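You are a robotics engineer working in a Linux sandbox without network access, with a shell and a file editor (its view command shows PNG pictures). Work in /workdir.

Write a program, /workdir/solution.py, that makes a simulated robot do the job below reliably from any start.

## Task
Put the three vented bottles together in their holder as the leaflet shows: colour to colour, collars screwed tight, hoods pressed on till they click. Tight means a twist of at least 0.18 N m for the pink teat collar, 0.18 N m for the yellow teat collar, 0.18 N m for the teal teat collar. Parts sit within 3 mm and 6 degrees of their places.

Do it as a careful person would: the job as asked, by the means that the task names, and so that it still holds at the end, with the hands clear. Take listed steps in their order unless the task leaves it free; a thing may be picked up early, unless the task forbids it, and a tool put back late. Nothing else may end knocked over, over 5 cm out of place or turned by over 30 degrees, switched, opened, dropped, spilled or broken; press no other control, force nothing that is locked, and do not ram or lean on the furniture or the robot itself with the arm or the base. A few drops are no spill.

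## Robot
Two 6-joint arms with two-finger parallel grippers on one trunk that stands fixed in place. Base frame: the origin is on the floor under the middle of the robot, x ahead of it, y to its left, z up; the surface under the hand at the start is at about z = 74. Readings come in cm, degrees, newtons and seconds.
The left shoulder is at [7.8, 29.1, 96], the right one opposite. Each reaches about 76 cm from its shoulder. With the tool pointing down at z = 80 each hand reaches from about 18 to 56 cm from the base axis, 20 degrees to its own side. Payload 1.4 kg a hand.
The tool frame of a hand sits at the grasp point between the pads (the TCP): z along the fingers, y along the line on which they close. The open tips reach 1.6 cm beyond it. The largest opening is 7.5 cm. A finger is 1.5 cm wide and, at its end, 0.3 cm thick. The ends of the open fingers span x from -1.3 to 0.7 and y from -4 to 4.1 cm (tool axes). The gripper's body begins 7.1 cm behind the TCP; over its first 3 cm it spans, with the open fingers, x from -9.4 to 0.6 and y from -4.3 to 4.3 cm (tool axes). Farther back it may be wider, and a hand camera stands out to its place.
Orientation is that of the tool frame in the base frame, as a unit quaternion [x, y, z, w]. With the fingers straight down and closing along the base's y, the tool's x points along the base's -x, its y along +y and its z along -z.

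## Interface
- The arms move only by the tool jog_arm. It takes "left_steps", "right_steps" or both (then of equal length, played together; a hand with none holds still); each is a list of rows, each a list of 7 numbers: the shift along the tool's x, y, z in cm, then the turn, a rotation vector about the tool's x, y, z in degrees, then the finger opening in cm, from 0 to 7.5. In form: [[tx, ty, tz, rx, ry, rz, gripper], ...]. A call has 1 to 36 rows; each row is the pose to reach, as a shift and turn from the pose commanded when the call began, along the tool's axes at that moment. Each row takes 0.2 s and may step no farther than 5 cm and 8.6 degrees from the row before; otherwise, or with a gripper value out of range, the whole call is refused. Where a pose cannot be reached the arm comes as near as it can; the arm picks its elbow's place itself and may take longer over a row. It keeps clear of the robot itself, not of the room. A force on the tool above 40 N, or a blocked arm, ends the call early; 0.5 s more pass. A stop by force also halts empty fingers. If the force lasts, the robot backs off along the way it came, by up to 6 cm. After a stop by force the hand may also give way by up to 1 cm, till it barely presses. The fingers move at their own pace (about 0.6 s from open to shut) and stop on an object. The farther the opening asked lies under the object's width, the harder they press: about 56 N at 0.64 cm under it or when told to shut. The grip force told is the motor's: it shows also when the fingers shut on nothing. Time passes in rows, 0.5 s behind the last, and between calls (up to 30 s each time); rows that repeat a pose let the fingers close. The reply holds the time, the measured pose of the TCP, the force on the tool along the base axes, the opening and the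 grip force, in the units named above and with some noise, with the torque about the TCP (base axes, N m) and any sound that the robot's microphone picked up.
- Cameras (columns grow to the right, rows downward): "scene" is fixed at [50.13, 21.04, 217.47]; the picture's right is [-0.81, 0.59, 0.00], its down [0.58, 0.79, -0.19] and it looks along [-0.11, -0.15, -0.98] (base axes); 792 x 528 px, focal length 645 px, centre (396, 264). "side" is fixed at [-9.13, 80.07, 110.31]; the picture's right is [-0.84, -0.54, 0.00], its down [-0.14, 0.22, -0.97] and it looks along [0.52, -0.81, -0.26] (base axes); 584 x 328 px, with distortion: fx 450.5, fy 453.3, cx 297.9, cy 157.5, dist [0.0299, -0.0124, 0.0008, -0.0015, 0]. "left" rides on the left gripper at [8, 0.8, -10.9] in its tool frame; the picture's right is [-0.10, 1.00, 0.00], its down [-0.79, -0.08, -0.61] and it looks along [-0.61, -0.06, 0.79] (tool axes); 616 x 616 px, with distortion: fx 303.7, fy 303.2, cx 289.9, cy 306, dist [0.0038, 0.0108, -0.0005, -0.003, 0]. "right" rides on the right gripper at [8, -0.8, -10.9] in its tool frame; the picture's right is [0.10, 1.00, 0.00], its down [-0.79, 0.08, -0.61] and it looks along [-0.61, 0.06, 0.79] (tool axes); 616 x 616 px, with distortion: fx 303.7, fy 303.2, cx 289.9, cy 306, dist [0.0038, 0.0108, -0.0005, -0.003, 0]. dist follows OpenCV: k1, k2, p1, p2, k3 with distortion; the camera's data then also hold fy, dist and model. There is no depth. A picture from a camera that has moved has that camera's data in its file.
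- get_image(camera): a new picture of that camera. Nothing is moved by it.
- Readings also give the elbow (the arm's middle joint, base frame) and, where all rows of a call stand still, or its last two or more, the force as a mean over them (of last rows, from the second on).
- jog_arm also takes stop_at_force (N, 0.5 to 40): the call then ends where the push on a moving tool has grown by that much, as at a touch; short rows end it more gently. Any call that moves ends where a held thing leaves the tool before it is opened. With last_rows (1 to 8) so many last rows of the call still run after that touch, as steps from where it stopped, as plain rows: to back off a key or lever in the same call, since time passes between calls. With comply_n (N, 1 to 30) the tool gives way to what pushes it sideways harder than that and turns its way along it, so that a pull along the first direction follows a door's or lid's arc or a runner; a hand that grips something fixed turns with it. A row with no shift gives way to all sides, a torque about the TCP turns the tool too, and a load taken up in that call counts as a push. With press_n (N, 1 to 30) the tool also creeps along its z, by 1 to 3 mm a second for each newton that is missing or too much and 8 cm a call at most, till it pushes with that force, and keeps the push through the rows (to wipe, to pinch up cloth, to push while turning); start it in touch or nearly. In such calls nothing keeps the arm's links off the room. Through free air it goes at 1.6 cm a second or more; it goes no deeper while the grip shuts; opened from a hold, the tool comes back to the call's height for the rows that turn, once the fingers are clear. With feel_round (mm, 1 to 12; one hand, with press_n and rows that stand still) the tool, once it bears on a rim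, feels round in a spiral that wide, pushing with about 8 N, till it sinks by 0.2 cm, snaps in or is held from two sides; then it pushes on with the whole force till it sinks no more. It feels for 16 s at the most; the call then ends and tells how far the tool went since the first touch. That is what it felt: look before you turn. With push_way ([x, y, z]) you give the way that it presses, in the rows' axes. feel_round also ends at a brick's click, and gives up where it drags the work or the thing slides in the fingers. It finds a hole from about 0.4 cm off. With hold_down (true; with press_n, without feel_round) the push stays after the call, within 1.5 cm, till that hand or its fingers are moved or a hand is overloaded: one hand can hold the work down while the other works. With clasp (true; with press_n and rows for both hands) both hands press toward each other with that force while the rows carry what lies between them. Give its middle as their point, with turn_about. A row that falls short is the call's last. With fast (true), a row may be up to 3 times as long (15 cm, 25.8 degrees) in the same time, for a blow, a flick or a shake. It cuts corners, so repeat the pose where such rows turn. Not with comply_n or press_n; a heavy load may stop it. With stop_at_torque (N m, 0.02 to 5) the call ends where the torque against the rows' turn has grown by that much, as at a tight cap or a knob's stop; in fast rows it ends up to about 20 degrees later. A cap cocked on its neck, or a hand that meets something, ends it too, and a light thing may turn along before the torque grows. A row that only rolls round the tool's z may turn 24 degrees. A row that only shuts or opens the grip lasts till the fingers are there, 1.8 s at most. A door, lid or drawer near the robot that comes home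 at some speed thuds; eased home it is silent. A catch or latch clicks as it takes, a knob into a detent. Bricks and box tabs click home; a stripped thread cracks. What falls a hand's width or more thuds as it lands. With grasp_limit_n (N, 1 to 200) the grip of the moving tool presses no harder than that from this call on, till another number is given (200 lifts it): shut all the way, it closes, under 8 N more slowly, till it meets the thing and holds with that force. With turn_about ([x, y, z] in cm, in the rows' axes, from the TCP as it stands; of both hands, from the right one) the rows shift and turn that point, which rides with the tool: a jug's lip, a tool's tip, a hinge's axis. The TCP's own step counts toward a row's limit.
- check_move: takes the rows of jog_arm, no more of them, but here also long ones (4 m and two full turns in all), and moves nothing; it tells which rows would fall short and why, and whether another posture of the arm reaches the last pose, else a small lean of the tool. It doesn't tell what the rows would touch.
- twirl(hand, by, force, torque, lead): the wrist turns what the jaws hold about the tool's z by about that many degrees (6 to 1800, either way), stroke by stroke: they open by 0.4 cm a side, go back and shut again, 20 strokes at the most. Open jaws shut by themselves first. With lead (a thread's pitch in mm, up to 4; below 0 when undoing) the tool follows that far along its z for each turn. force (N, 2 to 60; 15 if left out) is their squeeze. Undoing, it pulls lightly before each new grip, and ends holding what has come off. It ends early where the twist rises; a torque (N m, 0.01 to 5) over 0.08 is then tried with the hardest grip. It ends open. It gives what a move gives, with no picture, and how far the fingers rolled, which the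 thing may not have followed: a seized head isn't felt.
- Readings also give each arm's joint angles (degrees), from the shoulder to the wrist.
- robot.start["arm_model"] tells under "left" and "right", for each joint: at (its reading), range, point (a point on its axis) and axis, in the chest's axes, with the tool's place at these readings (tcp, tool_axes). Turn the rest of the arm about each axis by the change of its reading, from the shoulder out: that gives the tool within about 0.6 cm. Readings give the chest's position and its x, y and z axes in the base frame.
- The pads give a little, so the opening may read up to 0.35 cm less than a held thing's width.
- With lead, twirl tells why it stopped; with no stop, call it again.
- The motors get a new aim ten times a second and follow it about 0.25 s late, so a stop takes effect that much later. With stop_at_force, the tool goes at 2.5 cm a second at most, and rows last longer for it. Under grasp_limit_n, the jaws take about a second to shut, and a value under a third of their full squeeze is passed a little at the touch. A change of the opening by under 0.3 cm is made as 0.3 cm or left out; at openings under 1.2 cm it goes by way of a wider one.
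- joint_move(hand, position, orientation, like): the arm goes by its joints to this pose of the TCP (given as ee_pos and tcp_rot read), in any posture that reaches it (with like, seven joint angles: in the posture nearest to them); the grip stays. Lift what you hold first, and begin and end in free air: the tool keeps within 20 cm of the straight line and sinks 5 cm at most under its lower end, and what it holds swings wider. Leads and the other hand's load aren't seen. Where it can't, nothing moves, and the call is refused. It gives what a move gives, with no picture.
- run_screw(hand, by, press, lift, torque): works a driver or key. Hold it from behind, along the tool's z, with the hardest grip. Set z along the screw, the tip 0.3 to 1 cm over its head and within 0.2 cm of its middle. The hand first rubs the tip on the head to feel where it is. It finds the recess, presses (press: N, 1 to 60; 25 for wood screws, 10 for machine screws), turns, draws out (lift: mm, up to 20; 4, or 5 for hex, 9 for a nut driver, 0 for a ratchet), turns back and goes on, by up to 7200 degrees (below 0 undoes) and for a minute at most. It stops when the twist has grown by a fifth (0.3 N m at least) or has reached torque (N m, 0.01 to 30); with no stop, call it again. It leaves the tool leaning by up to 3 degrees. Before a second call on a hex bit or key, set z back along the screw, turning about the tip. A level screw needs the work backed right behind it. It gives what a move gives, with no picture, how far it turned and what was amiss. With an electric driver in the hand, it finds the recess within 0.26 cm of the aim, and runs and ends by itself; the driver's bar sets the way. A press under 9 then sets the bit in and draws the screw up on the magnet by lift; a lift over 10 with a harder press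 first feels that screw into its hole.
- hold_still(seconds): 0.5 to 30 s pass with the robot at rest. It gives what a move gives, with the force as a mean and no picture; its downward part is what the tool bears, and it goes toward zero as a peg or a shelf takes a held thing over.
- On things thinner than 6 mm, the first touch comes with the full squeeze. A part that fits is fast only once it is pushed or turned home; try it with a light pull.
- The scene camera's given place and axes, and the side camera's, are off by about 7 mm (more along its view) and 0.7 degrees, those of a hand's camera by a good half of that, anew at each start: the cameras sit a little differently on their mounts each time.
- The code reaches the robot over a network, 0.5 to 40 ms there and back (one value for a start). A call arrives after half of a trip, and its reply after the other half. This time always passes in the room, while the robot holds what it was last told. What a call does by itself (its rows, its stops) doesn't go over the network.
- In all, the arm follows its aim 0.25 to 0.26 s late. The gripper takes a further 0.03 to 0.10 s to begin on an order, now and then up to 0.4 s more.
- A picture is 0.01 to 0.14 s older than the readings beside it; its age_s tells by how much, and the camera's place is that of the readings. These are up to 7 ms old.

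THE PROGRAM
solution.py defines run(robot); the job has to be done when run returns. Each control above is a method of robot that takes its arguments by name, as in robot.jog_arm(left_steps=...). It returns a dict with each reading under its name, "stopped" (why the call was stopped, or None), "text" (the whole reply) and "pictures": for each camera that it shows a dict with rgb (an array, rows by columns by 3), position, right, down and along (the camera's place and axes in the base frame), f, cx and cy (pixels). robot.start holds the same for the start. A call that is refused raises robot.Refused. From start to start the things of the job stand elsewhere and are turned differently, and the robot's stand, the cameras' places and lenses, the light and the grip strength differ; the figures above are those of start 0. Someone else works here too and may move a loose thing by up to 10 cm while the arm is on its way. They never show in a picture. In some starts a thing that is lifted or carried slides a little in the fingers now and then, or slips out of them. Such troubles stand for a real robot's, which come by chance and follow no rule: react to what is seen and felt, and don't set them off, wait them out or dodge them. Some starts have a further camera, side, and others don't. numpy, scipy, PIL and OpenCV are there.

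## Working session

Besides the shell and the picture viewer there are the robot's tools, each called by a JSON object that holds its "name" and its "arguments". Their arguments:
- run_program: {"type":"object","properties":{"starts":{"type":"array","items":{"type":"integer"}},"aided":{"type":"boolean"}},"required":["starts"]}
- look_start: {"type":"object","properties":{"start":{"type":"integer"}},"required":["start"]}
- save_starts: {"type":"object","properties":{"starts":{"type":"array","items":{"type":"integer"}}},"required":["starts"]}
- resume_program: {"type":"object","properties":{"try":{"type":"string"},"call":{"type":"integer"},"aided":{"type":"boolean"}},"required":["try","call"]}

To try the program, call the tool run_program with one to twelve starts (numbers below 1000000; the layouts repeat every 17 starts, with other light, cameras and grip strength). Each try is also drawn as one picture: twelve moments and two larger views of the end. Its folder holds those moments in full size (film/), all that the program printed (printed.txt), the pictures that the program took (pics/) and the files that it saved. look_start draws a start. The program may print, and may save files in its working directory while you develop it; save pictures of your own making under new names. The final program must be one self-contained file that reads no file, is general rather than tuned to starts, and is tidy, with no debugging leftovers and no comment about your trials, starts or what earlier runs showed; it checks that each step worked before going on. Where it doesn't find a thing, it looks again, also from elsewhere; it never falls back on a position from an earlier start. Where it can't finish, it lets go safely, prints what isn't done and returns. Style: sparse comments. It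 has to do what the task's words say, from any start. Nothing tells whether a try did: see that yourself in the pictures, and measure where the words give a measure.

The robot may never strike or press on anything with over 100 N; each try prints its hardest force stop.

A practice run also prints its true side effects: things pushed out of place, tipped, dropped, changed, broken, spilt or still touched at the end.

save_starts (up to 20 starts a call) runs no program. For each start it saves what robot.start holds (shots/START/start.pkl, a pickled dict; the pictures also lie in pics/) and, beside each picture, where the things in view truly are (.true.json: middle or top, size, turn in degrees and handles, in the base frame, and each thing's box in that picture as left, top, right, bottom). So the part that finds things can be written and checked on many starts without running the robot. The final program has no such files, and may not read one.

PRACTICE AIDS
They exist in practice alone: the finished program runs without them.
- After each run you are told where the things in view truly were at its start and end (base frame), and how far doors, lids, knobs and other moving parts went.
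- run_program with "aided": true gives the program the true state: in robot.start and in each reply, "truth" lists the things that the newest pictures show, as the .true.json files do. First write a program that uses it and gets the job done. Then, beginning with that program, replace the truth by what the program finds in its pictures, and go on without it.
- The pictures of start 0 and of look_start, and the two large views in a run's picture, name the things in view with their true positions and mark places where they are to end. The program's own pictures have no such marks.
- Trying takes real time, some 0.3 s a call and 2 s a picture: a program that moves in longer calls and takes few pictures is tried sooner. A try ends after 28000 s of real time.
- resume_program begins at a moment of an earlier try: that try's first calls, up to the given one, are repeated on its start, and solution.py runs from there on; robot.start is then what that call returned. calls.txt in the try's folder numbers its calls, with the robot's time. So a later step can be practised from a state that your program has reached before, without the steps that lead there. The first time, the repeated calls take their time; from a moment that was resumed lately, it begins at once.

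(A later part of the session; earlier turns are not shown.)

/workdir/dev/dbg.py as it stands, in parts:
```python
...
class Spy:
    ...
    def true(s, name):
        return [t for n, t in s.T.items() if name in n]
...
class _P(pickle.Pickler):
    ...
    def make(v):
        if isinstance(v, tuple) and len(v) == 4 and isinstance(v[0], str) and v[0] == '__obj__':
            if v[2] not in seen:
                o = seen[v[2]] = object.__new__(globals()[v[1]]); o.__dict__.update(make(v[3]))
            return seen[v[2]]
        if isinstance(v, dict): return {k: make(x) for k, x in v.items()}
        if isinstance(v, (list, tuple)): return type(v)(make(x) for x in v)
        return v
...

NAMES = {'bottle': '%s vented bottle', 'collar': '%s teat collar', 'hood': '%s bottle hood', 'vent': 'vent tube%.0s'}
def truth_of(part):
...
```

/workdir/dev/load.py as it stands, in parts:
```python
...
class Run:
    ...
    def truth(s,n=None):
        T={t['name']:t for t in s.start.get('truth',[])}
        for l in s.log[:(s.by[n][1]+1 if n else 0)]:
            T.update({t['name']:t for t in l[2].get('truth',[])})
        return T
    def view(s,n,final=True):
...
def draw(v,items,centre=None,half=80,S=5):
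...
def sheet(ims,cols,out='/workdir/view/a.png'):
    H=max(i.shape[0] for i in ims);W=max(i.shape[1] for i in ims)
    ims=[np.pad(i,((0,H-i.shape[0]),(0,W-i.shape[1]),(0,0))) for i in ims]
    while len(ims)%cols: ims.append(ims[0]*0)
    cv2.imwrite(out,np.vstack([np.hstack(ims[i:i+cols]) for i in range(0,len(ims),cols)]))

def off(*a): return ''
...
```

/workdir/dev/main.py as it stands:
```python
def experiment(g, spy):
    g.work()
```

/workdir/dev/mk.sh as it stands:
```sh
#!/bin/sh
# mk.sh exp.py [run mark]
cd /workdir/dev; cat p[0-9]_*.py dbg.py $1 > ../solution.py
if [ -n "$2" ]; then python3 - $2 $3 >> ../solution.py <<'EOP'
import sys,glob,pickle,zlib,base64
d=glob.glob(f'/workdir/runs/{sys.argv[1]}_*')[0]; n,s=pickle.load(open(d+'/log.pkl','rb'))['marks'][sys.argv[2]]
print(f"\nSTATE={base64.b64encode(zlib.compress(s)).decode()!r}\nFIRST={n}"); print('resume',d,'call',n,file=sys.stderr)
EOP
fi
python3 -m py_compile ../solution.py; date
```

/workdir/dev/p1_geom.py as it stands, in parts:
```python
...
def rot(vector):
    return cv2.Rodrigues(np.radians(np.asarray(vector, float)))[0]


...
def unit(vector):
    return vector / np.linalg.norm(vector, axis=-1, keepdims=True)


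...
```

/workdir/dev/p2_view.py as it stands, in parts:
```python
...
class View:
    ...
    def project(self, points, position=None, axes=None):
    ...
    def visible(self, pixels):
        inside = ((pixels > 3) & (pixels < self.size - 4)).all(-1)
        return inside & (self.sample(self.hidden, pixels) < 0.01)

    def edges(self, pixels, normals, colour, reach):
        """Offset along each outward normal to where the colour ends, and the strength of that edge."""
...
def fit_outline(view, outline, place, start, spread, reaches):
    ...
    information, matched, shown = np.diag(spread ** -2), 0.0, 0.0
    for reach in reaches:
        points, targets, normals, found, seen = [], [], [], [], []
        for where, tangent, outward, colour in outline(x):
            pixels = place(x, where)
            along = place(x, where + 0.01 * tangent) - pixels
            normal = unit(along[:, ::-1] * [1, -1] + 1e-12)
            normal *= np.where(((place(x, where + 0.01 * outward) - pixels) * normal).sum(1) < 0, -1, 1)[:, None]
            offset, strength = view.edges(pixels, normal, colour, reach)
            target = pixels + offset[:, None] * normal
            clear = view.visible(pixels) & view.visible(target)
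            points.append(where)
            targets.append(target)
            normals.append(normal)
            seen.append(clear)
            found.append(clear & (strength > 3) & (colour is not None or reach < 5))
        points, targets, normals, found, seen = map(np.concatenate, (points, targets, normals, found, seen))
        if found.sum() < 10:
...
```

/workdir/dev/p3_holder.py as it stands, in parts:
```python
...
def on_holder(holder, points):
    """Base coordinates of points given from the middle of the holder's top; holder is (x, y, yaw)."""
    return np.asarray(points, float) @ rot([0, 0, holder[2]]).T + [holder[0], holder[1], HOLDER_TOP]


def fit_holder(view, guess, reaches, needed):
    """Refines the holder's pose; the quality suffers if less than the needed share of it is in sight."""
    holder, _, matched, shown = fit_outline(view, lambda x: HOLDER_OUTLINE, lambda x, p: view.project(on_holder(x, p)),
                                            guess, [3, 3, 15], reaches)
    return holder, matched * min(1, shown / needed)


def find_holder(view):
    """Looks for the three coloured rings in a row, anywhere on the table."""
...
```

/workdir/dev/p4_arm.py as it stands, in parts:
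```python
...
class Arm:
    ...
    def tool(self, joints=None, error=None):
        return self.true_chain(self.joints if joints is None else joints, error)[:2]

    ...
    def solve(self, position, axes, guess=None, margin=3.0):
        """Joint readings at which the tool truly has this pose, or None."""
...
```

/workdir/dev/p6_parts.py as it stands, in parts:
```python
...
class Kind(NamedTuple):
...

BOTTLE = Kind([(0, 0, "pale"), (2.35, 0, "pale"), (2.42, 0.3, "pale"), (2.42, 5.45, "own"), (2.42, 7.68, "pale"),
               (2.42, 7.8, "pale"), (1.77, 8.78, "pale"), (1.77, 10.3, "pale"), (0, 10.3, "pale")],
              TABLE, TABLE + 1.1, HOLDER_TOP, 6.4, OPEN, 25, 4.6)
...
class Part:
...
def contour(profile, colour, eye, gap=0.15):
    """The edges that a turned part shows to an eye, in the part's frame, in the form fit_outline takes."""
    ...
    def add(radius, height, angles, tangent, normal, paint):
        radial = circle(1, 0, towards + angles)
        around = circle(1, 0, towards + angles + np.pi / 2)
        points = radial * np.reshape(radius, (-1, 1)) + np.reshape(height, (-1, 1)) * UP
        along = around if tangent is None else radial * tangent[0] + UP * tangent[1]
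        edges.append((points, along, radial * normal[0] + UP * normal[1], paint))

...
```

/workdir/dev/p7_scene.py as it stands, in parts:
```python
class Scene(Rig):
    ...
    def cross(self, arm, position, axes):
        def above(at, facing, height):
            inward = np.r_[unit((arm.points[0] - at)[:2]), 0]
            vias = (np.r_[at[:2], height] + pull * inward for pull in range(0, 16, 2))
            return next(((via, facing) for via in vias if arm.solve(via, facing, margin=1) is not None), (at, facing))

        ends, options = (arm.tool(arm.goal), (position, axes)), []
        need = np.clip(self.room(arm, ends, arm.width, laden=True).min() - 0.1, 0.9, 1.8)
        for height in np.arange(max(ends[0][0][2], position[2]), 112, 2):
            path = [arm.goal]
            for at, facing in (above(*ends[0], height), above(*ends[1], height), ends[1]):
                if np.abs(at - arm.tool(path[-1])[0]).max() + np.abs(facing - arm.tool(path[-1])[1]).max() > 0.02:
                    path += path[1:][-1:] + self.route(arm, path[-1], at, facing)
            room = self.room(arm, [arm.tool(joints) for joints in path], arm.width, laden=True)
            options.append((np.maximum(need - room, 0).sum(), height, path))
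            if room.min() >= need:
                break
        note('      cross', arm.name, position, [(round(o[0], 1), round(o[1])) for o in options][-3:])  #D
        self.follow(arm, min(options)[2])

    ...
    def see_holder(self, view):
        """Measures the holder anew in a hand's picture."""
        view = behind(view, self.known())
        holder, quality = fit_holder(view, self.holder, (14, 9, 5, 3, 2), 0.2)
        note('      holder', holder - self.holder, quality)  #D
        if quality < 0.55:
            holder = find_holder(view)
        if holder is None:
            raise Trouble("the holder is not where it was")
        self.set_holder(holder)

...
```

```bash
cd /workdir/dev && cat old/pfit.py; echo ------; cat t_held.py; echo -----; cat t_plan.py; echo ----; ls ../runs; ls ../runs/017*/pics | head -100; tail -60 ../runs/017*/printed.txt
```

```text
exec(open('load.py').read())
r=Run('006')
def pfit(kind,colour,items,make,p0,half,S=3,zmin=-1):
    views=[r.view(n) for n,_ in items]; C=[np.array(c,float) for _,c in items]
    p=np.array(p0,float); off=np.zeros((len(views),3))
    for reach in (6,4,3,2,2,2):
        data=[]
        for v,c,o in zip(views,C,off):
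            E=[]
            for pts,tan,out,col in contour(make(p),colour,v.position-c-o,0.08):
                px=v.project(pts+c+o); al=v.project(pts+c+o+.01*tan)-px; n=unit(al[:,::-1]*[1,-1]); n*=np.sign(((v.project(pts+c+o+.01*out)-px)*n).sum(1))[:,None]
                d,s=v.edges(px,n,col,reach); t=px+d[:,None]*n; ok=(s>3)&v.visible(t)&(pts[:,2]>zmin)
                E.append((col,t[ok],n[ok]))
            data.append(E)
        def res(x):
            R=[]; q=x[:len(p)]; O=x[len(p):].reshape(-1,3)
            for v,c,o,E in zip(views,C,O,data):
                M={col:v.project(pts+c+o) for pts,_,_,col in contour(make(q),colour,v.position-c-o,0.02)}
                for col,t,n in E:
                    if not len(t): continue
                    j=np.linalg.norm(t[:,None]-M[col][None],axis=2).argmin(1); R.append(((M[col][j]-t)*n).sum(1))
            return np.r_[np.concatenate(R),(q-p0)/.25,(O/[.1,.1,.05]).ravel()]
        x=np.r_[p,off.ravel()]
        for it in range(3):
            f=res(x); J=np.stack([(res(x+.02*e)-res(x-.02*e))/.04 for e in np.eye(len(x))],1); w=1/(1+(f/max(.6,reach/4))**2); w[-len(x):]=1
            x=x-np.linalg.solve(J.T@(J*w[:,None]),J.T@(w*f))
        p=x[:len(p)]; off=x[len(p):].reshape(-1,3)
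    print(kind,p,'med',np.median(np.abs(f))); print(off)
    return [draw(v,[(v.project(pts+c+o),(0,255,0)) for pts,*_ in contour(make(p),colour,v.position-c-o)],v.project(c+[0,0,make(p)[-1][1]*(.5 if zmin<0 else .7)]),half,S) for v,c,o in zip(views,C,off)]
o,w='own','pale'
ims=pfit('hood','pink',[(n,[42.6,-14.4,74]) for n in (48,51,53,55)],lambda p:[(0,0,o),(p[0],0,o),(p[1],p[2],o),(p[3],p[4],o),(p[5],p[6],o),(0,p[6],o)],[2.25,2.15,2.2,1.85,3.8,1.2,4.6],75)
ims+=pfit('collar','yellow',[(n,[31.8,-15.1,74]) for n in (59,61,64,48)],lambda p:[(0,0,o),(p[0],0,o),(p[0],p[1],o),(p[2],p[1]+.1,o),(p[2],p[3],o),(p[4],p[3],w),(p[5],p[6],w),(p[7],p[8],w),(p[9],p[10],w),(p[11],p[12],w),(p[13],p[14],w),(0,p[14],w)],[2.25,1.4,1.9,2,1.5,1.45,2.8,1.1,3.4,.5,4,.6,4.7,.35,5.2],75)
sheet(ims,4)
ims=pfit('bottle','pink',[(n,[38.4,27.5,74]) for n in (71,73,78,80)],lambda p:[(0,0,w),(p[0],0,w),(p[1],.3,w),(p[1],p[2],o),(p[1],p[3],w),(p[1],p[4],w),(p[5],p[6],w),(p[5],p[7],w),(0,p[7],w)],[2.15,2.38,5.6,7.7,7.9,1.7,9,10.4],95)
ims+=pfit('vent','blue',[(n,[47.6,35,75.2]) for n in (84,86,88,91)],lambda p:[(0,0,o),(.35,0,o),(.35,6,o),(1.2,7.6,o),(1.2,p[0],o),(p[1],p[0],o),(p[1],p[2],o),(p[3],p[2],o),(p[3],p[4],o),(0,p[4],o)],[8.5,1.7,8.7,.9,10.1],95,zmin=8.3)
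sheet(ims,4,'/workdir/view/b.png')
------
exec(open('/workdir/dev/load.py').read())
r=Run('017')
ims=[]
def over(v,p,col,lowest=0):
    ax=upright(p.axis); return [(v.project(e[0]@ax.T+p.foot),col) for e in contour(p.kind.profile,p.paint,ax.T@(v.position-p.foot))]
for n,name,c in ((65,'bottle','teal'),(82,'bottle','yellow'),(167,'collar','pink')):
    n=min(r.by,key=lambda k:abs(r.by[k][1]+1-n))
    v=r.view(n); T={t['name']:t for t in r.log[r.by[n][1]][2]['truth']}
    t=T[{'bottle':c+' vented bottle','collar':c+' teat collar'}[name]]; h=r.truth(n)['bottle holder']; g=r.log[r.by[n][1]][3]['holder']
    ctr=on_holder(g,(np.array(t['centre'])-on_holder([*h['centre'][:2],h['yaw']],[0,0,0]))@rot([0,0,h['yaw']]))
    p=Part(name,c); p=p.at(ctr-UP*(p.height/2+.05))
    f,q=fit_part(v,p,[.5,.5,.5,4,4],.5)
    print(n,f.point(f.height/2)-p.point(p.height/2),f.axis,q,'tool',v.tool[1].T@(f.point(f.kind.pinch)-v.tool[0]),v.tool[1].T@(p.point(p.kind.pinch)-v.tool[0]))
    ims.append(draw(v,over(v,p,(0,255,0))+over(v,f,(0,0,255)),v.project(p.point(p.height/2)),110,2))
    ims.append(cv2.resize(np.ascontiguousarray(v.raw[...,::-1]),(440,440)))
sheet(ims[0::2]+ims[1::2],3)
-----
exec(open('/workdir/dev/load.py').read())
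import json,time
def truth(s):
    out={}
    for f in glob.glob(f'/workdir/shots/{s}/pics/*.true.json'):
        for v in json.load(open(f)).values():
            if isinstance(v,list):
                for t in v: out[(t['name'],tuple(t['centre']))]=t
    return list(out.values())
N={'bottle': '%s vented bottle', 'collar': '%s teat collar', 'hood': '%s bottle hood'}
def world(s):
    class R: start=pickle.load(open(f'/workdir/shots/{s}/start.pkl','rb'))
    g=Job(R); T=truth(s)+truth(s+17)
    h=[t for t in T if 'holder' in t['name']][0]; g.holder=np.r_[h['centre'][:2],h['yaw']]
    vents=sorted({tuple(t['centre'][:2]) for t in T if t['name']=='vent tube'})
    for (n,c),p in g.parts.items():
        if n=='vent':
            if vents: p.foot=np.r_[vents.pop(),VENT.rest]; g.stand.append(p.foot[:2])
        else:
            t=[t for t in T if t['name']==N[n]%c]
            if t: p.foot=np.r_[t[0]['centre'][:2],TABLE]
    return g
if __name__=='__main__':
  for s in range(17):
    g=world(s); out=[]; t0=time.time()
    def note(*a): out.append(f"{a[1].name[0]}{a[1].colour[0]}:{a[2][0]} c{a[3][0]:.1f} o{a[3][1]-a[4]:.0f} l{a[3][2]:.0f}")
    for n in KINDS:
        for c in g.order(n):
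            p=g.parts[n,c]
            if p.foot is not None:
                try: g.plan(p)
                except Trouble as e: out.append(f'FAIL {p} {p.foot}')
            p.placed=True; g.set_holder(g.holder)
    print(s,f'{time.time()-t0:.0f}s',*out,sep=' | ')
----
002_start3
003_start0
004_start0
006_start0
007_start0
008_start0
009_start0
010_start0
011_start0
012_start0
013_start0
014_start0
015_start0
016_start0
017_start0
000_left.json
000_left.png
000_right.json
000_right.png
000_scene.json
000_scene.png
000_side.json
000_side.png
004_scene.json
004_scene.png
006_left.json
006_left.png
009_left.json
009_left.png
011_left.json
011_left.png
013_left.json
013_left.png
016_left.json
016_left.png
018_left.json
018_left.png
021_left.json
021_left.png
023_left.json
023_left.png
025_left.json
025_left.png
029_right.json
029_right.png
032_right.json
032_right.png
034_right.json
034_right.png
037_right.json
037_right.png
039_right.json
039_right.png
042_right.json
042_right.png
044_right.json
044_right.png
047_scene.json
047_scene.png
049_right.json
049_right.png
050_scene.json
050_scene.png
053_left.json
053_left.png
056_left.json
056_left.png
058_left.json
058_left.png
061_left.json
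061_left.png
063_left.json
063_left.png
066_left.json
066_left.png
074_left.json
074_left.png
077_left.json
077_left.png
079_left.json
079_left.png
086_left.json
086_left.png
089_left.json
089_left.png
096_left.json
096_left.png
100_left.json
100_left.png
107_left.json
107_left.png
109_left.json
109_left.png
117_left.json
117_left.png
119_left.json
119_left.png
126_left.json
126_left.png
128_left.json
128_left.png
136_left.json
136_left.png
139_left.json
139_left.png
146_left.json
146_left.png
148_left.json
148_left.png
155_left.json
155_left.png
161_left.json
161_left.png
168_left.json
168_left.png
[133]       settle [-0.    0.05  0.09] [-0.41  1.08  0.2  -0.85  0.19 -0.05]
[134]       held vent for the yellow bottle [ 0.04  0.02 -0.03] [ 0.   -0.01  0.  ] [(0.84)] ERR [ 0.1  -0.02 -0.12] tilt 0
[134]       holder [0.05 0.04 0.11] 0.93
[134]       seat yellow bottle [ 0.03 -0.   -0.02] [-0.   -0.01  1.  ] 0.6 ERR [ 0.03 -0.03 -0.07] tilt 0
[134]    over vent for the yellow bottle [ 0.03 -0.01] 1.06 0.22 TRUE miss [0. 0.] tilt 0 foot 86.6
[135]    down [-0.04 -0.11 -0.05] [1.  0.5 1.1]
[136]    down [-0.17 -0.15  0.07] [0.7 0.  1.7]
[140]       holder [-0.01  0.05  0.05] 0.88
[140]       seat yellow bottle [0.02 0.   0.16] [-0.01 -0.    1.  ] 0.73 ERR [-0.01 -0.    0.11] tilt 0
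[140]    check vent for the yellow bottle [-0.11 -0.03  0.12] 0.81 0.8 ERR [0.01 0.01 0.15] tilt 0
[140] MARK install vent pink
[140]    plan vent for the pink bottle left [ 0.01  7.01 25.  ] 6.94 41.81
[140]       cross left [47.08 35.   88.35] [((0.0), 91)]
[142]    pick vent for the pink bottle [-0.16  0.15 -0.03] 0.76 ERR [ 0.01  0.09 -0.01] tilt 0
[145]    grip [-0.04 -0.21  0.57] 1.63
[146]       cross left [46.63 10.36 97.73] [((0.8), 108), ((0.8), 110), ((0.8), 112)]
[148]       held vent for the pink bottle [ 0.1   0.06 -0.13] [-0.   -0.01  0.  ] [(0.82)] ERR [ 0.22 -0.19 -0.16] tilt 0
[148]       holder [ 0.06 -0.05 -0.07] 0.89
[148]       seat pink bottle [ 0.03  0.04 -0.01] [ 0. -0.  1.] 0.68 ERR [ 0.1  -0.01 -0.06] tilt 0
[148]    over vent for the pink bottle [-0.49 -0.35] 1.82 0.45 TRUE miss [-0.5 -0.2] tilt 0 foot 87.4
[149]       settle [-0.3  -0.19  0.35] [0. 0. 0. 0. 0. 0.]
[150]       settle [-0.1  -0.07  0.33] [-0.14  0.27  0.09 -0.32  0.24  0.04]
[151]       settle [0.02 0.01 0.04] [-0.2   0.5   0.16 -0.45  0.31  0.08]
[152]       held vent for the pink bottle [ 0.02  0.02 -0.01] [ 0. -0. -0.] [(0.83)] ERR [ 0.2  -0.12 -0.06] tilt 0
[152]       holder [0.01 0.01 0.07] 0.87
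[152]       seat pink bottle [0.02 0.05 0.03] [ 0. -0.  1.] 0.71 ERR [ 0.09 -0.01 -0.02] tilt 0
[152]    over vent for the pink bottle [-0.04 -0.  ] 1.02 0.45 TRUE miss [-0.1  0.1] tilt 0 foot 86.6
[153]    down [-0.12 -0.09 -0.11] [ 3.8 -1.7  1.1]
[154]    down [-0.14 -0.15  0.33] [1.6 0.2 1.7]
[158]       holder [-0.12  0.08 -0.09] 0.86
[158]       seat pink bottle [-0.    0.08  0.16] [-0.   -0.01  1.  ] 0.71 ERR [0.05 0.01 0.11] tilt 0
[158]    check vent for the pink bottle [-0.08  0.03  0.12] 1.5 0.74 ERR [-0.1  -0.08  0.14] tilt 0
[158] MARK install collar pink
[158]    plan pink collar right [12.26 95.18 40.  ] 14.59 16.16
[158]       cross left [ 28.  40. 101.] [((0.0), 101)]
[159]       cross right [ 21.69 -26.57  82.1 ] [((0.1), 107), ((0.1), 109), ((0.1), 111)]
[161]    pick pink collar [-0.44 -0.06  0.23] 0.66 ERR [-0.23 -0.44  0.19] tilt 0
[164]    grip [-0.16 -0.13 -0.13] 4.32
[165]       cross right [46.35  9.85 89.94] [((0.1), 108), ((0.1), 110), ((0.1), 112)]
[167]       held pink collar [ 0.3   0.18 -0.42] [ 0.04  0.01 -0.  ] [(0.35), (0.41), (0.39), (0.37), np.float32(0.0), 0.0, (0.31)] ERR [ 0.46  0.36 -0.31] tilt 1
[167]       holder [-0.04  0.1   0.22] 0.52
Trying again: the holder is not where it was.
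[167]       cross right [45.97  9.64 90.31] [((0.7), 106), ((0.7), 108), ((0.7), 110)]
[169]       held pink collar [-0.24 -0.01 -0.07] [ 0.06  0.03 -0.  ] [(0.39), (0.08), (0.4), (0.37), np.float32(0.0), (0.29), (0.35)] ERR [ 0.37  0.39 -0.39] tilt 3
[169]       holder [0.02 0.14 0.18] 0.51
Trying again: the holder is not where it was.
Traceback (most recent call last):
  File "solution.py", line 1477, in run
    try: experiment(rig, spy)
         ~~~~~~~~~~^^^^^^^^^^
  File "solution.py", line 1505, in experiment
    g.work()
    ~~~~~~^^
  File "solution.py", line 1393, in work
    self.persist(self.install, part)
    ~~~~~~~~~~~~^^^^^^^^^^^^^^^^^^^^
  File "solution.py", line 1382, in persist
    raise Trouble(f"gave up on the {part}")
<run_path>.Trouble: gave up on the pink collar
```

```bash
cd /workdir/dev && python3 t_held.py; ls ../runs/017*/pics | tail -30; grep -n "TRUE\|ERR" ../runs/017*/printed.txt | head -80
```

```text
79 [ 0.38 -0.41 -0.31] [-0.  0.  1.] 0.7280701754385965 tool [-0.29  0.02  1.2 ] [0.06 0.03 0.68]
100 [ 0.14 -0.54 -0.23] [-0. -0.  1.] 0.6085106382978723 tool [-0.28  0.01  1.32] [0.07 0.01 0.82]
198 [ 0.17  0.22 -0.07] [ 0.   -0.06  1.  ] 0.4146341463414634 tool [-0.13  0.1   1.25] [ 0.03 -0.11  1.02]
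128_left.json
128_left.png
136_left.json
136_left.png
139_left.json
139_left.png
146_left.json
146_left.png
148_left.json
148_left.png
155_left.json
155_left.png
161_left.json
161_left.png
168_left.json
168_left.png
170_left.json
170_left.png
177_left.json
177_left.png
181_left.json
181_left.png
188_left.json
188_left.png
191_right.json
191_right.png
198_right.json
198_right.png
200_right.json
200_right.png
14:[40]       at pink collar [ 21.64 -25.93  74.  ] [(0.56), (0.62)] ERR [ 0.12 -0.41 -0.03] tilt 0
15:[40]       at yellow collar [ 30.93 -15.26  74.  ] [(0.48), (0.75)] ERR [ 0.04 -0.39 -0.03] tilt 0
16:[40]       at teal collar [ 30.88 -27.07  74.  ] [(0.57), (0.67)] ERR [ 0.07 -0.4  -0.03] tilt 0
17:[40]       at pink hood [ 41.86 -14.7   74.  ] [(1.0), (0.96)] ERR [ 0.16 -0.36 -0.05] tilt 0
18:[40]       at yellow hood [ 49.13 -35.9   74.  ] [(1.0), (0.91)] ERR [ 0.26 -0.55 -0.05] tilt 0
19:[40]       at teal hood [ 52.02 -21.97  74.  ] [(1.0), (0.96)] ERR [ 0.13 -0.47 -0.05] tilt 0
25:[44]       at vent for the pink bottle [47.42 35.05 75.2 ] [(0.62), (0.72)] ERR [-0.05  0.07  0.02] tilt 0
26:[44]       at vent for the yellow bottle [47.19 29.52 75.2 ] [(0.6), (0.71)] ERR [-0.09  0.04  0.02] tilt 0
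27:[44]       at vent for the teal bottle [47.63 40.44 75.2 ] [(0.62), (0.67)] ERR [ 0.08 -0.04  0.02] tilt 0
28:[44]       at pink collar [ 21.64 -25.93  74.  ] [(0.55)] ERR [ 0.12 -0.41 -0.03] tilt 0
29:[44]       at yellow collar [ 30.93 -15.26  74.  ] [(0.49)] ERR [ 0.04 -0.39 -0.03] tilt 0
30:[44]       at teal collar [ 30.88 -27.07  74.  ] [(0.57)] ERR [ 0.07 -0.4  -0.03] tilt 0
31:[44]       at pink hood [ 41.43 -13.74  74.  ] [(1.0), (1.0)] ERR [-0.28  0.59 -0.05] tilt 0
32:[44]       at yellow hood [ 49.13 -35.9   74.  ] [(1.0)] ERR [ 0.26 -0.55 -0.05] tilt 0
33:[44]       at teal hood [ 51.37 -20.88  74.  ] [(1.0), (1.0)] ERR [-0.53  0.6  -0.05] tilt 0
38:[46]       at vent for the pink bottle [47.56 35.03 75.2 ] [(0.62), (0.72), (0.67)] ERR [0.09 0.05 0.02] tilt 0
39:[46]       at vent for the yellow bottle [47.34 29.53 75.2 ] [(0.6), (0.71), (0.67)] ERR [0.06 0.05 0.02] tilt 0
40:[46]       at vent for the teal bottle [47.77 40.48 75.2 ] [(0.62), (0.67), (0.64)] ERR [0.21 0.01 0.02] tilt 0
41:[46]       at pink collar [ 21.64 -25.93  74.  ] [(0.73)] ERR [ 0.12 -0.41 -0.03] tilt 0
42:[46]       at yellow collar [ 30.93 -15.26  74.  ] [(0.49)] ERR [ 0.04 -0.39 -0.03] tilt 0
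43:[46]       at teal collar [ 30.88 -27.07  74.  ] [(0.57)] ERR [ 0.07 -0.4  -0.03] tilt 0
44:[46]       at pink hood [ 41.53 -13.86  74.  ] [(1.0), (1.0), (0.78)] ERR [-0.18  0.47 -0.05] tilt 0
45:[46]       at yellow hood [ 49.13 -35.9   74.  ] [(1.0)] ERR [ 0.26 -0.55 -0.05] tilt 0
46:[46]       at teal hood [ 51.48 -20.96  74.  ] [(1.0), (1.0), (1.0)] ERR [-0.42  0.53 -0.05] tilt 0
48:[48]       at pink bottle [38.24 27.64 74.  ] [(0.74), (0.7)] ERR [ 0.09  0.02 -0.05] tilt 0
49:[48]       at yellow bottle [26.52 22.34 74.  ] [(0.67), (0.68)] ERR [ 0.06  0.13 -0.05] tilt 0
51:[48]       at vent for the pink bottle [47.55 34.99 75.2 ] [(0.62), (0.72), (0.67), (0.6)] ERR [0.09 0.01 0.02] tilt 0
52:[48]       at vent for the yellow bottle [47.75 40.44 75.2 ] [(0.62), (0.67), (0.64), (0.66)] ERR [ 0.2  -0.03  0.02] tilt 0
53:[48]       at vent for the teal bottle [47.33 29.5  75.2 ] [(0.6), (0.71), (0.67), (0.6)] ERR [0.04 0.02 0.02] tilt 0
54:[48]       at pink collar [ 21.64 -25.93  74.  ] [(0.73)] ERR [ 0.12 -0.41 -0.03] tilt 0
55:[48]       at yellow collar [ 30.93 -15.26  74.  ] [(0.49)] ERR [ 0.04 -0.39 -0.03] tilt 0
56:[48]       at teal collar [ 30.88 -27.07  74.  ] [(0.57)] ERR [ 0.07 -0.4  -0.03] tilt 0
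57:[48]       at pink hood [ 41.47 -13.85  74.  ] [(1.0), (1.0), (0.78), (1.0)] ERR [-0.24  0.48 -0.05] tilt 0
58:[48]       at yellow hood [ 49.13 -35.9   74.  ] [(1.0)] ERR [ 0.26 -0.55 -0.05] tilt 0
59:[48]       at teal hood [ 51.43 -20.96  74.  ] [(1.0), (1.0), (1.0), (1.0)] ERR [-0.47  0.53 -0.05] tilt 0
61:[50]       at pink bottle [38.24 27.64 74.  ] [(0.74), (0.7)] ERR [ 0.09  0.02 -0.05] tilt 0
62:[50]       at yellow bottle [26.52 22.34 74.  ] [(0.67), (0.68)] ERR [ 0.06  0.13 -0.05] tilt 0
64:[50]       at vent for the pink bottle [47.55 35.05 75.2 ] [(0.62), (0.72), (0.67), (0.6), (0.64)] ERR [0.09 0.06 0.02] tilt 0
65:[50]       at vent for the yellow bottle [47.75 40.5  75.2 ] [(0.62), (0.67), (0.64), (0.66), (0.65)] ERR [0.19 0.02 0.02] tilt 0
66:[50]       at vent for the teal bottle [47.34 29.55 75.2 ] [(0.6), (0.71), (0.67), (0.6), (0.54)] ERR [0.06 0.06 0.02] tilt 0
67:[50]       at pink collar [ 21.64 -25.93  74.  ] [(0.73)] ERR [ 0.12 -0.41 -0.03] tilt 0
68:[50]       at yellow collar [ 30.93 -15.26  74.  ] [(0.49)] ERR [ 0.04 -0.39 -0.03] tilt 0
69:[50]       at teal collar [ 30.88 -27.07  74.  ] [(0.57)] ERR [ 0.07 -0.4  -0.03] tilt 0
70:[50]       at pink hood [ 41.47 -13.85  74.  ] [(1.0), (1.0), (0.78), (1.0)] ERR [-0.24  0.48 -0.05] tilt 0
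71:[50]       at yellow hood [ 49.13 -35.9   74.  ] [(1.0)] ERR [ 0.26 -0.55 -0.05] tilt 0
72:[50]       at teal hood [ 51.43 -20.96  74.  ] [(1.0), (1.0), (1.0), (1.0)] ERR [-0.47  0.53 -0.05] tilt 0
74:[52]       at pink bottle [38.19 27.7  74.  ] [(0.74), (0.7), (0.64)] ERR [ 0.04  0.07 -0.05] tilt 0
75:[52]       at yellow bottle [26.52 22.34 74.  ] [(0.67), (0.68)] ERR [ 0.06  0.13 -0.05] tilt 0
76:[52]       at teal bottle [25.83 36.99 74.  ] [(0.65), (0.52)] ERR [ 0.03  0.17 -0.05] tilt 0
77:[52]       at vent for the pink bottle [47.5  35.05 75.2 ] [(0.62), (0.72), (0.67), (0.6), (0.64), (0.61)] ERR [0.03 0.07 0.02] tilt 0
78:[52]       at vent for the yellow bottle [47.29 29.56 75.2 ] [(0.6), (0.71), (0.67), (0.6), (0.54), (0.62)] ERR [0.01 0.08 0.02] tilt 0
79:[52]       at vent for the teal bottle [47.75 40.5  75.2 ] [(0.62), (0.67), (0.64), (0.66), (0.65)] ERR [0.19 0.02 0.02] tilt 0
80:[52]       at pink collar [ 21.64 -25.93  74.  ] [(0.73)] ERR [ 0.12 -0.41 -0.03] tilt 0
81:[52]       at yellow collar [ 30.93 -15.26  74.  ] [(0.49)] ERR [ 0.04 -0.39 -0.03] tilt 0
82:[52]       at teal collar [ 30.88 -27.07  74.  ] [(0.57)] ERR [ 0.07 -0.4  -0.03] tilt 0
83:[52]       at pink hood [ 41.47 -13.85  74.  ] [(1.0), (1.0), (0.78), (1.0)] ERR [-0.24  0.48 -0.05] tilt 0
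84:[52]       at yellow hood [ 49.13 -35.9   74.  ] [(1.0)] ERR [ 0.26 -0.55 -0.05] tilt 0
85:[52]       at teal hood [ 51.43 -20.96  74.  ] [(1.0), (1.0), (1.0), (1.0)] ERR [-0.47  0.53 -0.05] tilt 0
89:[54]    pick teal bottle [-0.23  0.1  -0.04] 0.83 ERR [-0.16  0.22 -0.09] tilt 0
92:[60]       held teal bottle [ 0.19 -0.05 -0.36] [ 0.01 -0.03 -0.  ] [(0.75)] ERR [ 0.35 -0.45 -0.4 ] tilt 1
94:[60]    over teal bottle [0.08 0.08] 0.85 2.12 TRUE miss [-0.24  0.26] tilt 1 foot 78.8
97:[63]       held teal bottle [ 0.01 -0.01 -0.02] [ 0. -0.  0.] [(0.72)] ERR [ 0.31 -0.51 -0.4 ] tilt 3
99:[63]    over teal bottle [ 0.16 -0.02] 0.95 0.28 TRUE miss [-0.24  0.46] tilt 3 foot 78.8
101:[65]       held teal bottle [-0.  0.  0.] [-0.  0. -0.] [(0.73)] ERR [ 0.4  -0.41 -0.37] tilt 3
103:[65]    over teal bottle [ 0.08 -0.09] 1.08 0.1 TRUE miss [-0.34  0.36] tilt 3 foot 79.0
107:[71]    check teal bottle [-0.04 -0.08  0.21] 0.23 0.86 ERR [ 0.   -0.05  0.16] tilt 0
111:[73]    pick yellow bottle [-0.15 -0.14 -0.07] 0.86 ERR [-0.13  0.08 -0.12] tilt 0
114:[79]       held yellow bottle [ 0.01 -0.18 -0.28] [ 0.02 -0.04 -0.  ] [(0.64), (0.64), (0.64), (0.63), (0.53), (0.64), (0.42)] ERR [-0.2  -0.65 -0.39] tilt 1
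116:[79]    over yellow bottle [0.08 0.01] 0.87 2.65 TRUE miss [0.1 0.3] tilt 1 foot 78.8
119:[82]       held yellow bottle [0. 0. 0.] [-0.  0.  0.] [(0.63), (0.62), (0.63), (0.62), (0.6), (0.62), (0.41)] ERR [ 0.16 -0.57 -0.31] tilt 2
121:[82]    over yellow bottle [-0.04  0.07] 0.84 0.17 TRUE miss [-0.2  0.6] tilt 2 foot 78.7
125:[88]    check yellow bottle [-0.03 -0.02  0.13] 0.18 0.77 ERR [-0.03 -0.02  0.08] tilt 0
129:[90]    pick pink bottle [-0.12  0.06 -0.07] 0.85 ERR [-0.11  0.17 -0.12] tilt 0
132:[96]       held pink bottle [ 0.06 -0.03 -0.14] [ 0.   -0.03 -0.  ] [(0.6), (0.37), (0.61), (0.6), (0.13), (0.61), (0.35)] ERR [-0.03 -0.62 -0.25] tilt 1
134:[96]    over pink bottle [ 0.24 -0.09] 1.11 1.75 TRUE miss [0.14 0.24] tilt 1 foot 79.0
136:[98]       held pink bottle [ 0.   -0.01 -0.01] [-0. -0. -0.] [(0.6), (0.33), (0.57), (0.59), (0.13), (0.13), (0.38)] ERR [ 0.09 -0.44 -0.2 ] tilt 1
138:[98]    over pink bottle [-0.05 -0.04] 0.85 0.19 TRUE miss [-0.16  0.44] tilt 1 foot 78.7
142:[104]    check pink bottle [0.   0.02 0.11] 0.4 0.83 ERR [ 0.05 -0.02  0.06] tilt 0
146:[106]    pick vent for the teal bottle [-0.13  0.24 -0.  ] 0.72 ERR [0.03 0.33 0.02] tilt 0
149:[112]       held vent for the teal bottle [ 0.06  0.04 -0.04] [-0.01  0.    0.  ] [(0.88)] ERR [ 0.24 -0.08  0.09] tilt 1
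```

View /workdir/view/a.png

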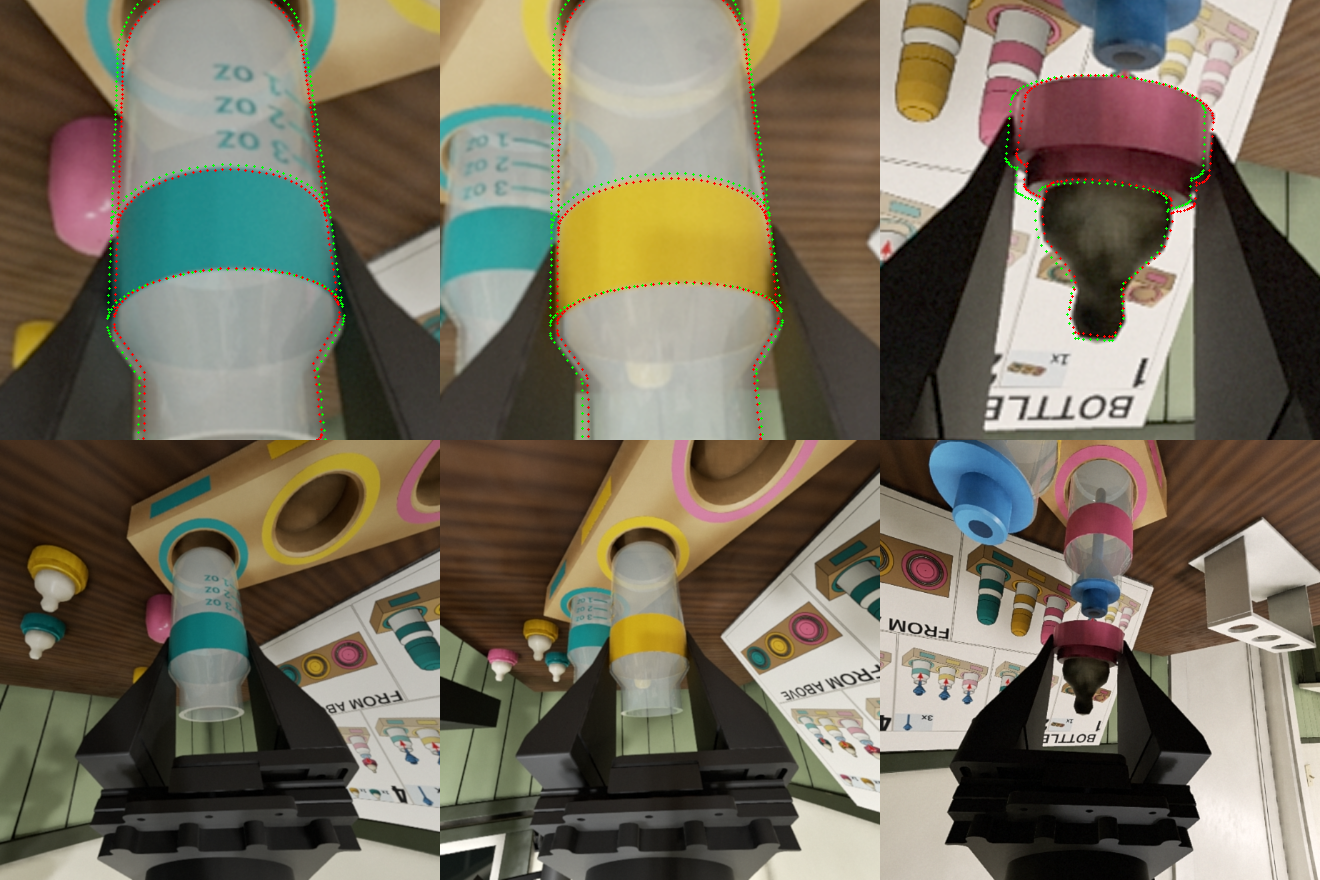

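```bash
cd /workdir/dev && cat > pfit.py <<'EOF'
exec(open('/workdir/dev/load.py').read())
NAMES = {'bottle': '%s vented bottle', 'collar': '%s teat collar', 'hood': '%s bottle hood', 'vent': 'vent tube%.0s'}
HALF={'bottle':5.2,'collar':2.6,'hood':2.3,'vent':5.05}
def item(r,n,name,c,zmin=-1):
    v=r.view(n); T=[t for t in r.log[r.by[n][1]][2]['truth'] if t['name']==NAMES[name]%c]
    h=r.truth(n)['bottle holder']; g=r.log[r.by[n][1]][3]['holder']
    g2,q=fit_holder(v,g,(8,5,3,2),.2)
    if q>.5: g=g2
    t=T[0]
    ctr=on_holder(g,(np.array(t['centre'])-on_holder([*h['centre'][:2],h['yaw']],[0,0,0]))@rot([0,0,h['yaw']]))
    return v,c,ctr,t['tilt'],zmin,HALF[name]
def pfit(items,make,p0,half,S=3,prior=.25):
    p=np.array(p0,float); off=np.zeros((len(items),5))
    sp=np.array([[.08,.08,.08,max(.3,i[3]),max(.3,i[3])] for i in items])
    def pose(it,o):
        R=rot([o[3],o[4],0]); return it[2]+o[:3]-R[:,2]*it[5],R
    for reach in (7,5,3,2,2,2):
        data=[]
        for it,o in zip(items,off):
            v=it[0]; f,R=pose(it,o); E=[]
            for pts,tan,out,col in contour(make(p),it[1],R.T@(v.position-f),0.08):
                P=lambda q:v.project(q@R.T+f)
                px=P(pts); al=P(pts+.01*tan)-px; n=unit(al[:,::-1]*[1,-1]); n*=np.sign(((P(pts+.01*out)-px)*n).sum(1))[:,None]
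                d,s=v.edges(px,n,None if col=='pale' and reach<4 else col,reach); t=px+d[:,None]*n; ok=(s>3)&v.visible(t)&(pts[:,2]>it[4])
                E.append((col,t[ok],n[ok]))
            data.append(E)
        def one(k,q,o):
            it=items[k]; v=it[0]; f,R=pose(it,o); out=[]
            M={col:v.project(pts@R.T+f) for pts,_,_,col in contour(make(q),it[1],R.T@(v.position-f),0.03)}
            for col,t,n in data[k]:
                if not len(t): continue
                j=np.linalg.norm(t[:,None]-M[col][None],axis=2).argmin(1); out.append(((M[col][j]-t)*n).sum(1))
            return np.concatenate(out)
        for _ in range(2):
            N=len(p)+off.size; A=np.diag(np.r_[np.full(len(p),prior),sp.ravel()]**-2.)*4; b=A@np.r_[p-p0,off.ravel()]; med=[]
            for k in range(len(items)):
                f=one(k,p,off[k]); J=np.zeros((len(f),N)); med.append(np.median(np.abs(f)))
                for i,e in enumerate(np.eye(len(p))): J[:,i]=(one(k,p+.02*e,off[k])-one(k,p-.02*e,off[k]))/.04
                for i,e in enumerate(np.diag([.02,.02,.02,.3,.3])): J[:,len(p)+5*k+i]=(one(k,p,off[k]+e)-one(k,p,off[k]-e))/(2*e.sum())
                w=1/(1+(f/max(.6,reach/4))**2)*.3; A+=J.T@(J*w[:,None]); b+=J.T@(w*f)
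            d=np.linalg.solve(A,b); p=p-d[:len(p)]; off=off-d[len(p):].reshape(-1,5)
    print(p,'med',np.array(med)); print(off)
    ims=[]
    for it,o in zip(items,off):
        v=it[0]; f,R=pose(it,o)
        ims.append(draw(v,[(v.project(pts@R.T+f),(0,255,0)) for pts,*_ in contour(make(p),it[1],R.T@(v.position-f))],v.project(f+R[:,2]*it[5]*1.1),half,S))
    return ims
o,w='own','pale'
EOF
cat > t_pf.py <<'EOF'
exec(open('/workdir/dev/pfit.py').read())
r=Run('017')
its=[item(r,n,'bottle',c,z) for n,c,z in ((66,'teal',-1),(74,'teal',-1),(79,'teal',-1),(86,'teal',3),(89,'yellow',-1),(96,'yellow',-1),(100,'yellow',-1),(107,'yellow',3),(109,'pink',-1),(117,'pink',-1),(119,'pink',-1),(126,'pink',3))]
ims=pfit(its,lambda p:[(0,0,w),(p[0],0,w),(p[1],.3,w),(p[1],p[2],o),(p[1],p[3],w),(p[1],p[4],w),(p[5],p[6],w),(p[5],p[7],w),(0,p[7],w)],[2.25,2.35,5.45,7.68,7.8,1.72,8.78,10.3],170,1)
sheet(ims,4)
EOF
time python3 t_pf.py
```

```text
[ 2.19  2.34  5.51  7.72  8.1   1.73  8.81 10.41] med [0.39 0.23 0.27 0.56 0.34 0.32 0.34 0.43 0.7  0.4  0.28 0.48]
[[-0.2   0.06 -0.01  0.21  0.17]
 [ 0.05  0.01 -0.02  0.78 -0.49]
 [ 0.04 -0.04  0.03 -1.33 -1.53]
 [-0.01  0.02  0.1   0.05 -0.03]
 [-0.15  0.19 -0.1   0.14  0.02]
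 [-0.01 -0.05 -0.09  0.79  0.62]
 [ 0.06 -0.09 -0.04 -1.27 -0.42]
 [-0.02  0.05  0.06  0.01 -0.06]
 [-0.04 -0.42  0.02  0.02  0.13]
 [-0.11 -0.13  0.07 -0.03 -0.02]
 [ 0.01 -0.08 -0.03 -0.6  -0.06]
 [ 0.15  0.08  0.04 -0.04  0.14]]
real	0m53.054s
user	1m6.826s
sys	0m0.656s
```

View /workdir/view/a.png

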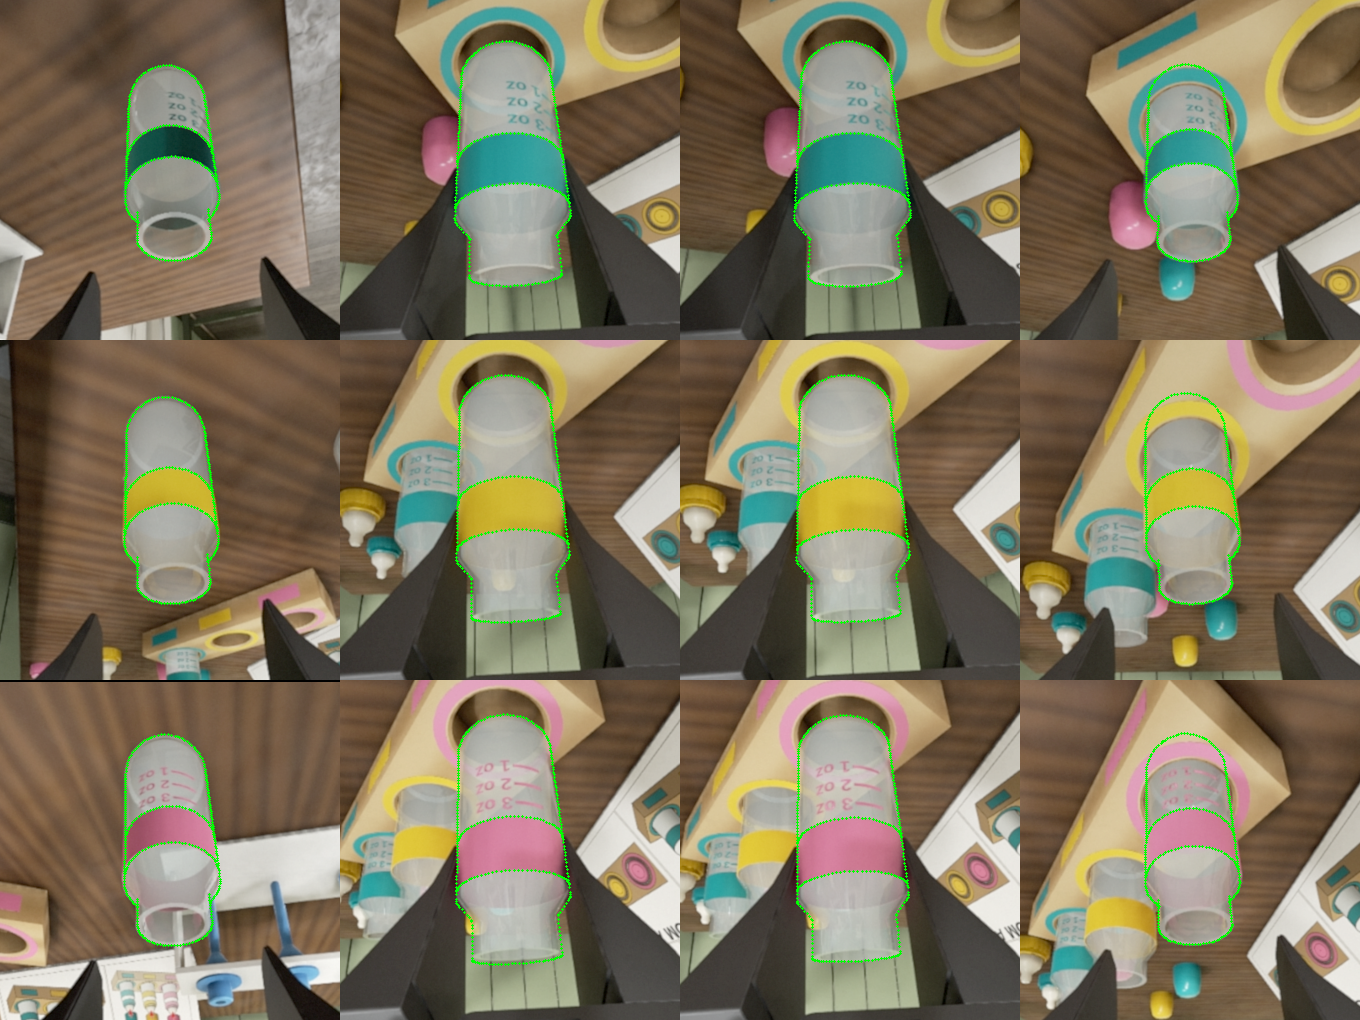

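```bash
cd /workdir/dev && python3 - <<'EOF'
import re,glob,json
def sub(f,a,b,n=1):
    s=open(f).read(); assert s.count(a)>=1,(f,a); open(f,'w').write(s.replace(a,b) if n==0 else s.replace(a,b,n))
sub('p6_parts.py','''BOTTLE = Kind([(0, 0, "pale"), (2.35, 0, "pale"), (2.42, 0.3, "pale"), (2.42, 5.45, "own"), (2.42, 7.68, "pale"),
               (2.42, 7.8, "pale"), (1.77, 8.78, "pale"), (1.77, 10.3, "pale"), (0, 10.3, "pale")],''','''BOTTLE = Kind([(0, 0, "pale"), (2.19, 0, "pale"), (2.34, 0.3, "pale"), (2.34, 5.51, "own"), (2.34, 7.72, "pale"),
               (2.34, 8.1, "pale"), (1.73, 8.81, "pale"), (1.73, 10.4, "pale"), (0, 10.4, "pale")],''')
sub('p2_view.py','''            offset, strength = view.edges(pixels, normal, colour, reach)
''','''            colour = None if colour == "pale" and reach < 3.5 else colour
            offset, strength = view.edges(pixels, normal, colour, reach)
''')
sub('p7_scene.py','''        need = np.clip(self.room(arm, ends, arm.width, laden=True).min() - 0.1, 0.9, 1.8)
''','')
sub('p7_scene.py','''            room = self.room(arm, [arm.tool(joints) for joints in path], arm.width, laden=True)
            options.append((np.maximum(need - room, 0).sum(), height, path))
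            if room.min() >= need:
                break
''','''            poses = [arm.tool(joints) for joints in path]
            room, points = self.room(arm, poses, arm.width, laden=True), np.array([at for at, _ in poses])
            need = np.min([room[k] - 0.1 + 0.3 * np.linalg.norm(points - points[k], axis=1) for k in (0, -1)], 0)
            options.append((np.maximum(np.minimum(need, 1.8) - room, 0).sum(), height, path))
            if options[-1][0] == 0:
                break
''')
sub('p7_scene.py','''        if quality < 0.55:
            holder = find_holder(view)
''','''        if quality < (0.38 if np.abs(holder - self.holder).max() < 0.6 else 0.55):
            holder = find_holder(view)
''')
S={}
for f in glob.glob('/workdir/shots/*/pics/*.true.json'):
    for v in json.load(open(f)).values():
        if isinstance(v,list):
            for t in v: S.setdefault(t['name'],set()).add(tuple(t['size']))
for k,v in S.items(): print(k,sorted(v)[:6],len(v))
EOF
python3 t_held.py; ./mk.sh main.py 017 "install collar pink"
```

```text
bottle holder [(24.0, 8.0, 3.7)] 1
pink vented bottle [(4.8, 4.8, 10.4)] 1
vent tube [(3.4, 3.4, 10.1)] 1
yellow vented bottle [(4.8, 4.8, 10.4)] 1
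teal vented bottle [(4.8, 4.8, 10.4)] 1
pink teat collar [(4.5, 4.5, 5.2)] 1
pink bottle hood [(4.5, 4.5, 4.6)] 1
yellow teat collar [(4.5, 4.5, 5.2)] 1
yellow bottle hood [(4.5, 4.5, 4.6)] 1
teal teat collar [(4.5, 4.5, 5.2)] 1
teal bottle hood [(4.5, 4.5, 4.6)] 1
drying stand [(18.0, 8.0, 9.7)] 1
leaflet [(42.0, 19.3, 26.5)] 1
79 [ 0.02 -0.01  0.08] [-0.03  0.02  1.  ] 0.9014084507042254 tool [0.07 0.03 0.64] [0.09 0.03 0.72]
100 [ 0.06 -0.13  0.01] [-0.01  0.02  1.  ] 0.8940092165898618 tool [0.   0.03 0.92] [0.1  0.01 0.87]
198 [ 0.04  0.14 -0.03] [ 0.01 -0.01  1.  ] 0.7096774193548387 tool [-0.01  0.02  1.09] [ 0.03 -0.11  1.02]
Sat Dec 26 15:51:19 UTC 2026Traceback (most recent call last):
  File "<stdin>", line 2, in <module>
KeyError: 'install'
```

```bash
cd /workdir/dev && sed -i 's/python3 - $2 $3 >>/python3 - "$2" "$3" >>/' mk.sh && ./mk.sh main.py 017 "install collar pink"
```

```text
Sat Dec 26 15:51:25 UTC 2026resume /workdir/runs/017_start0 call 158
```

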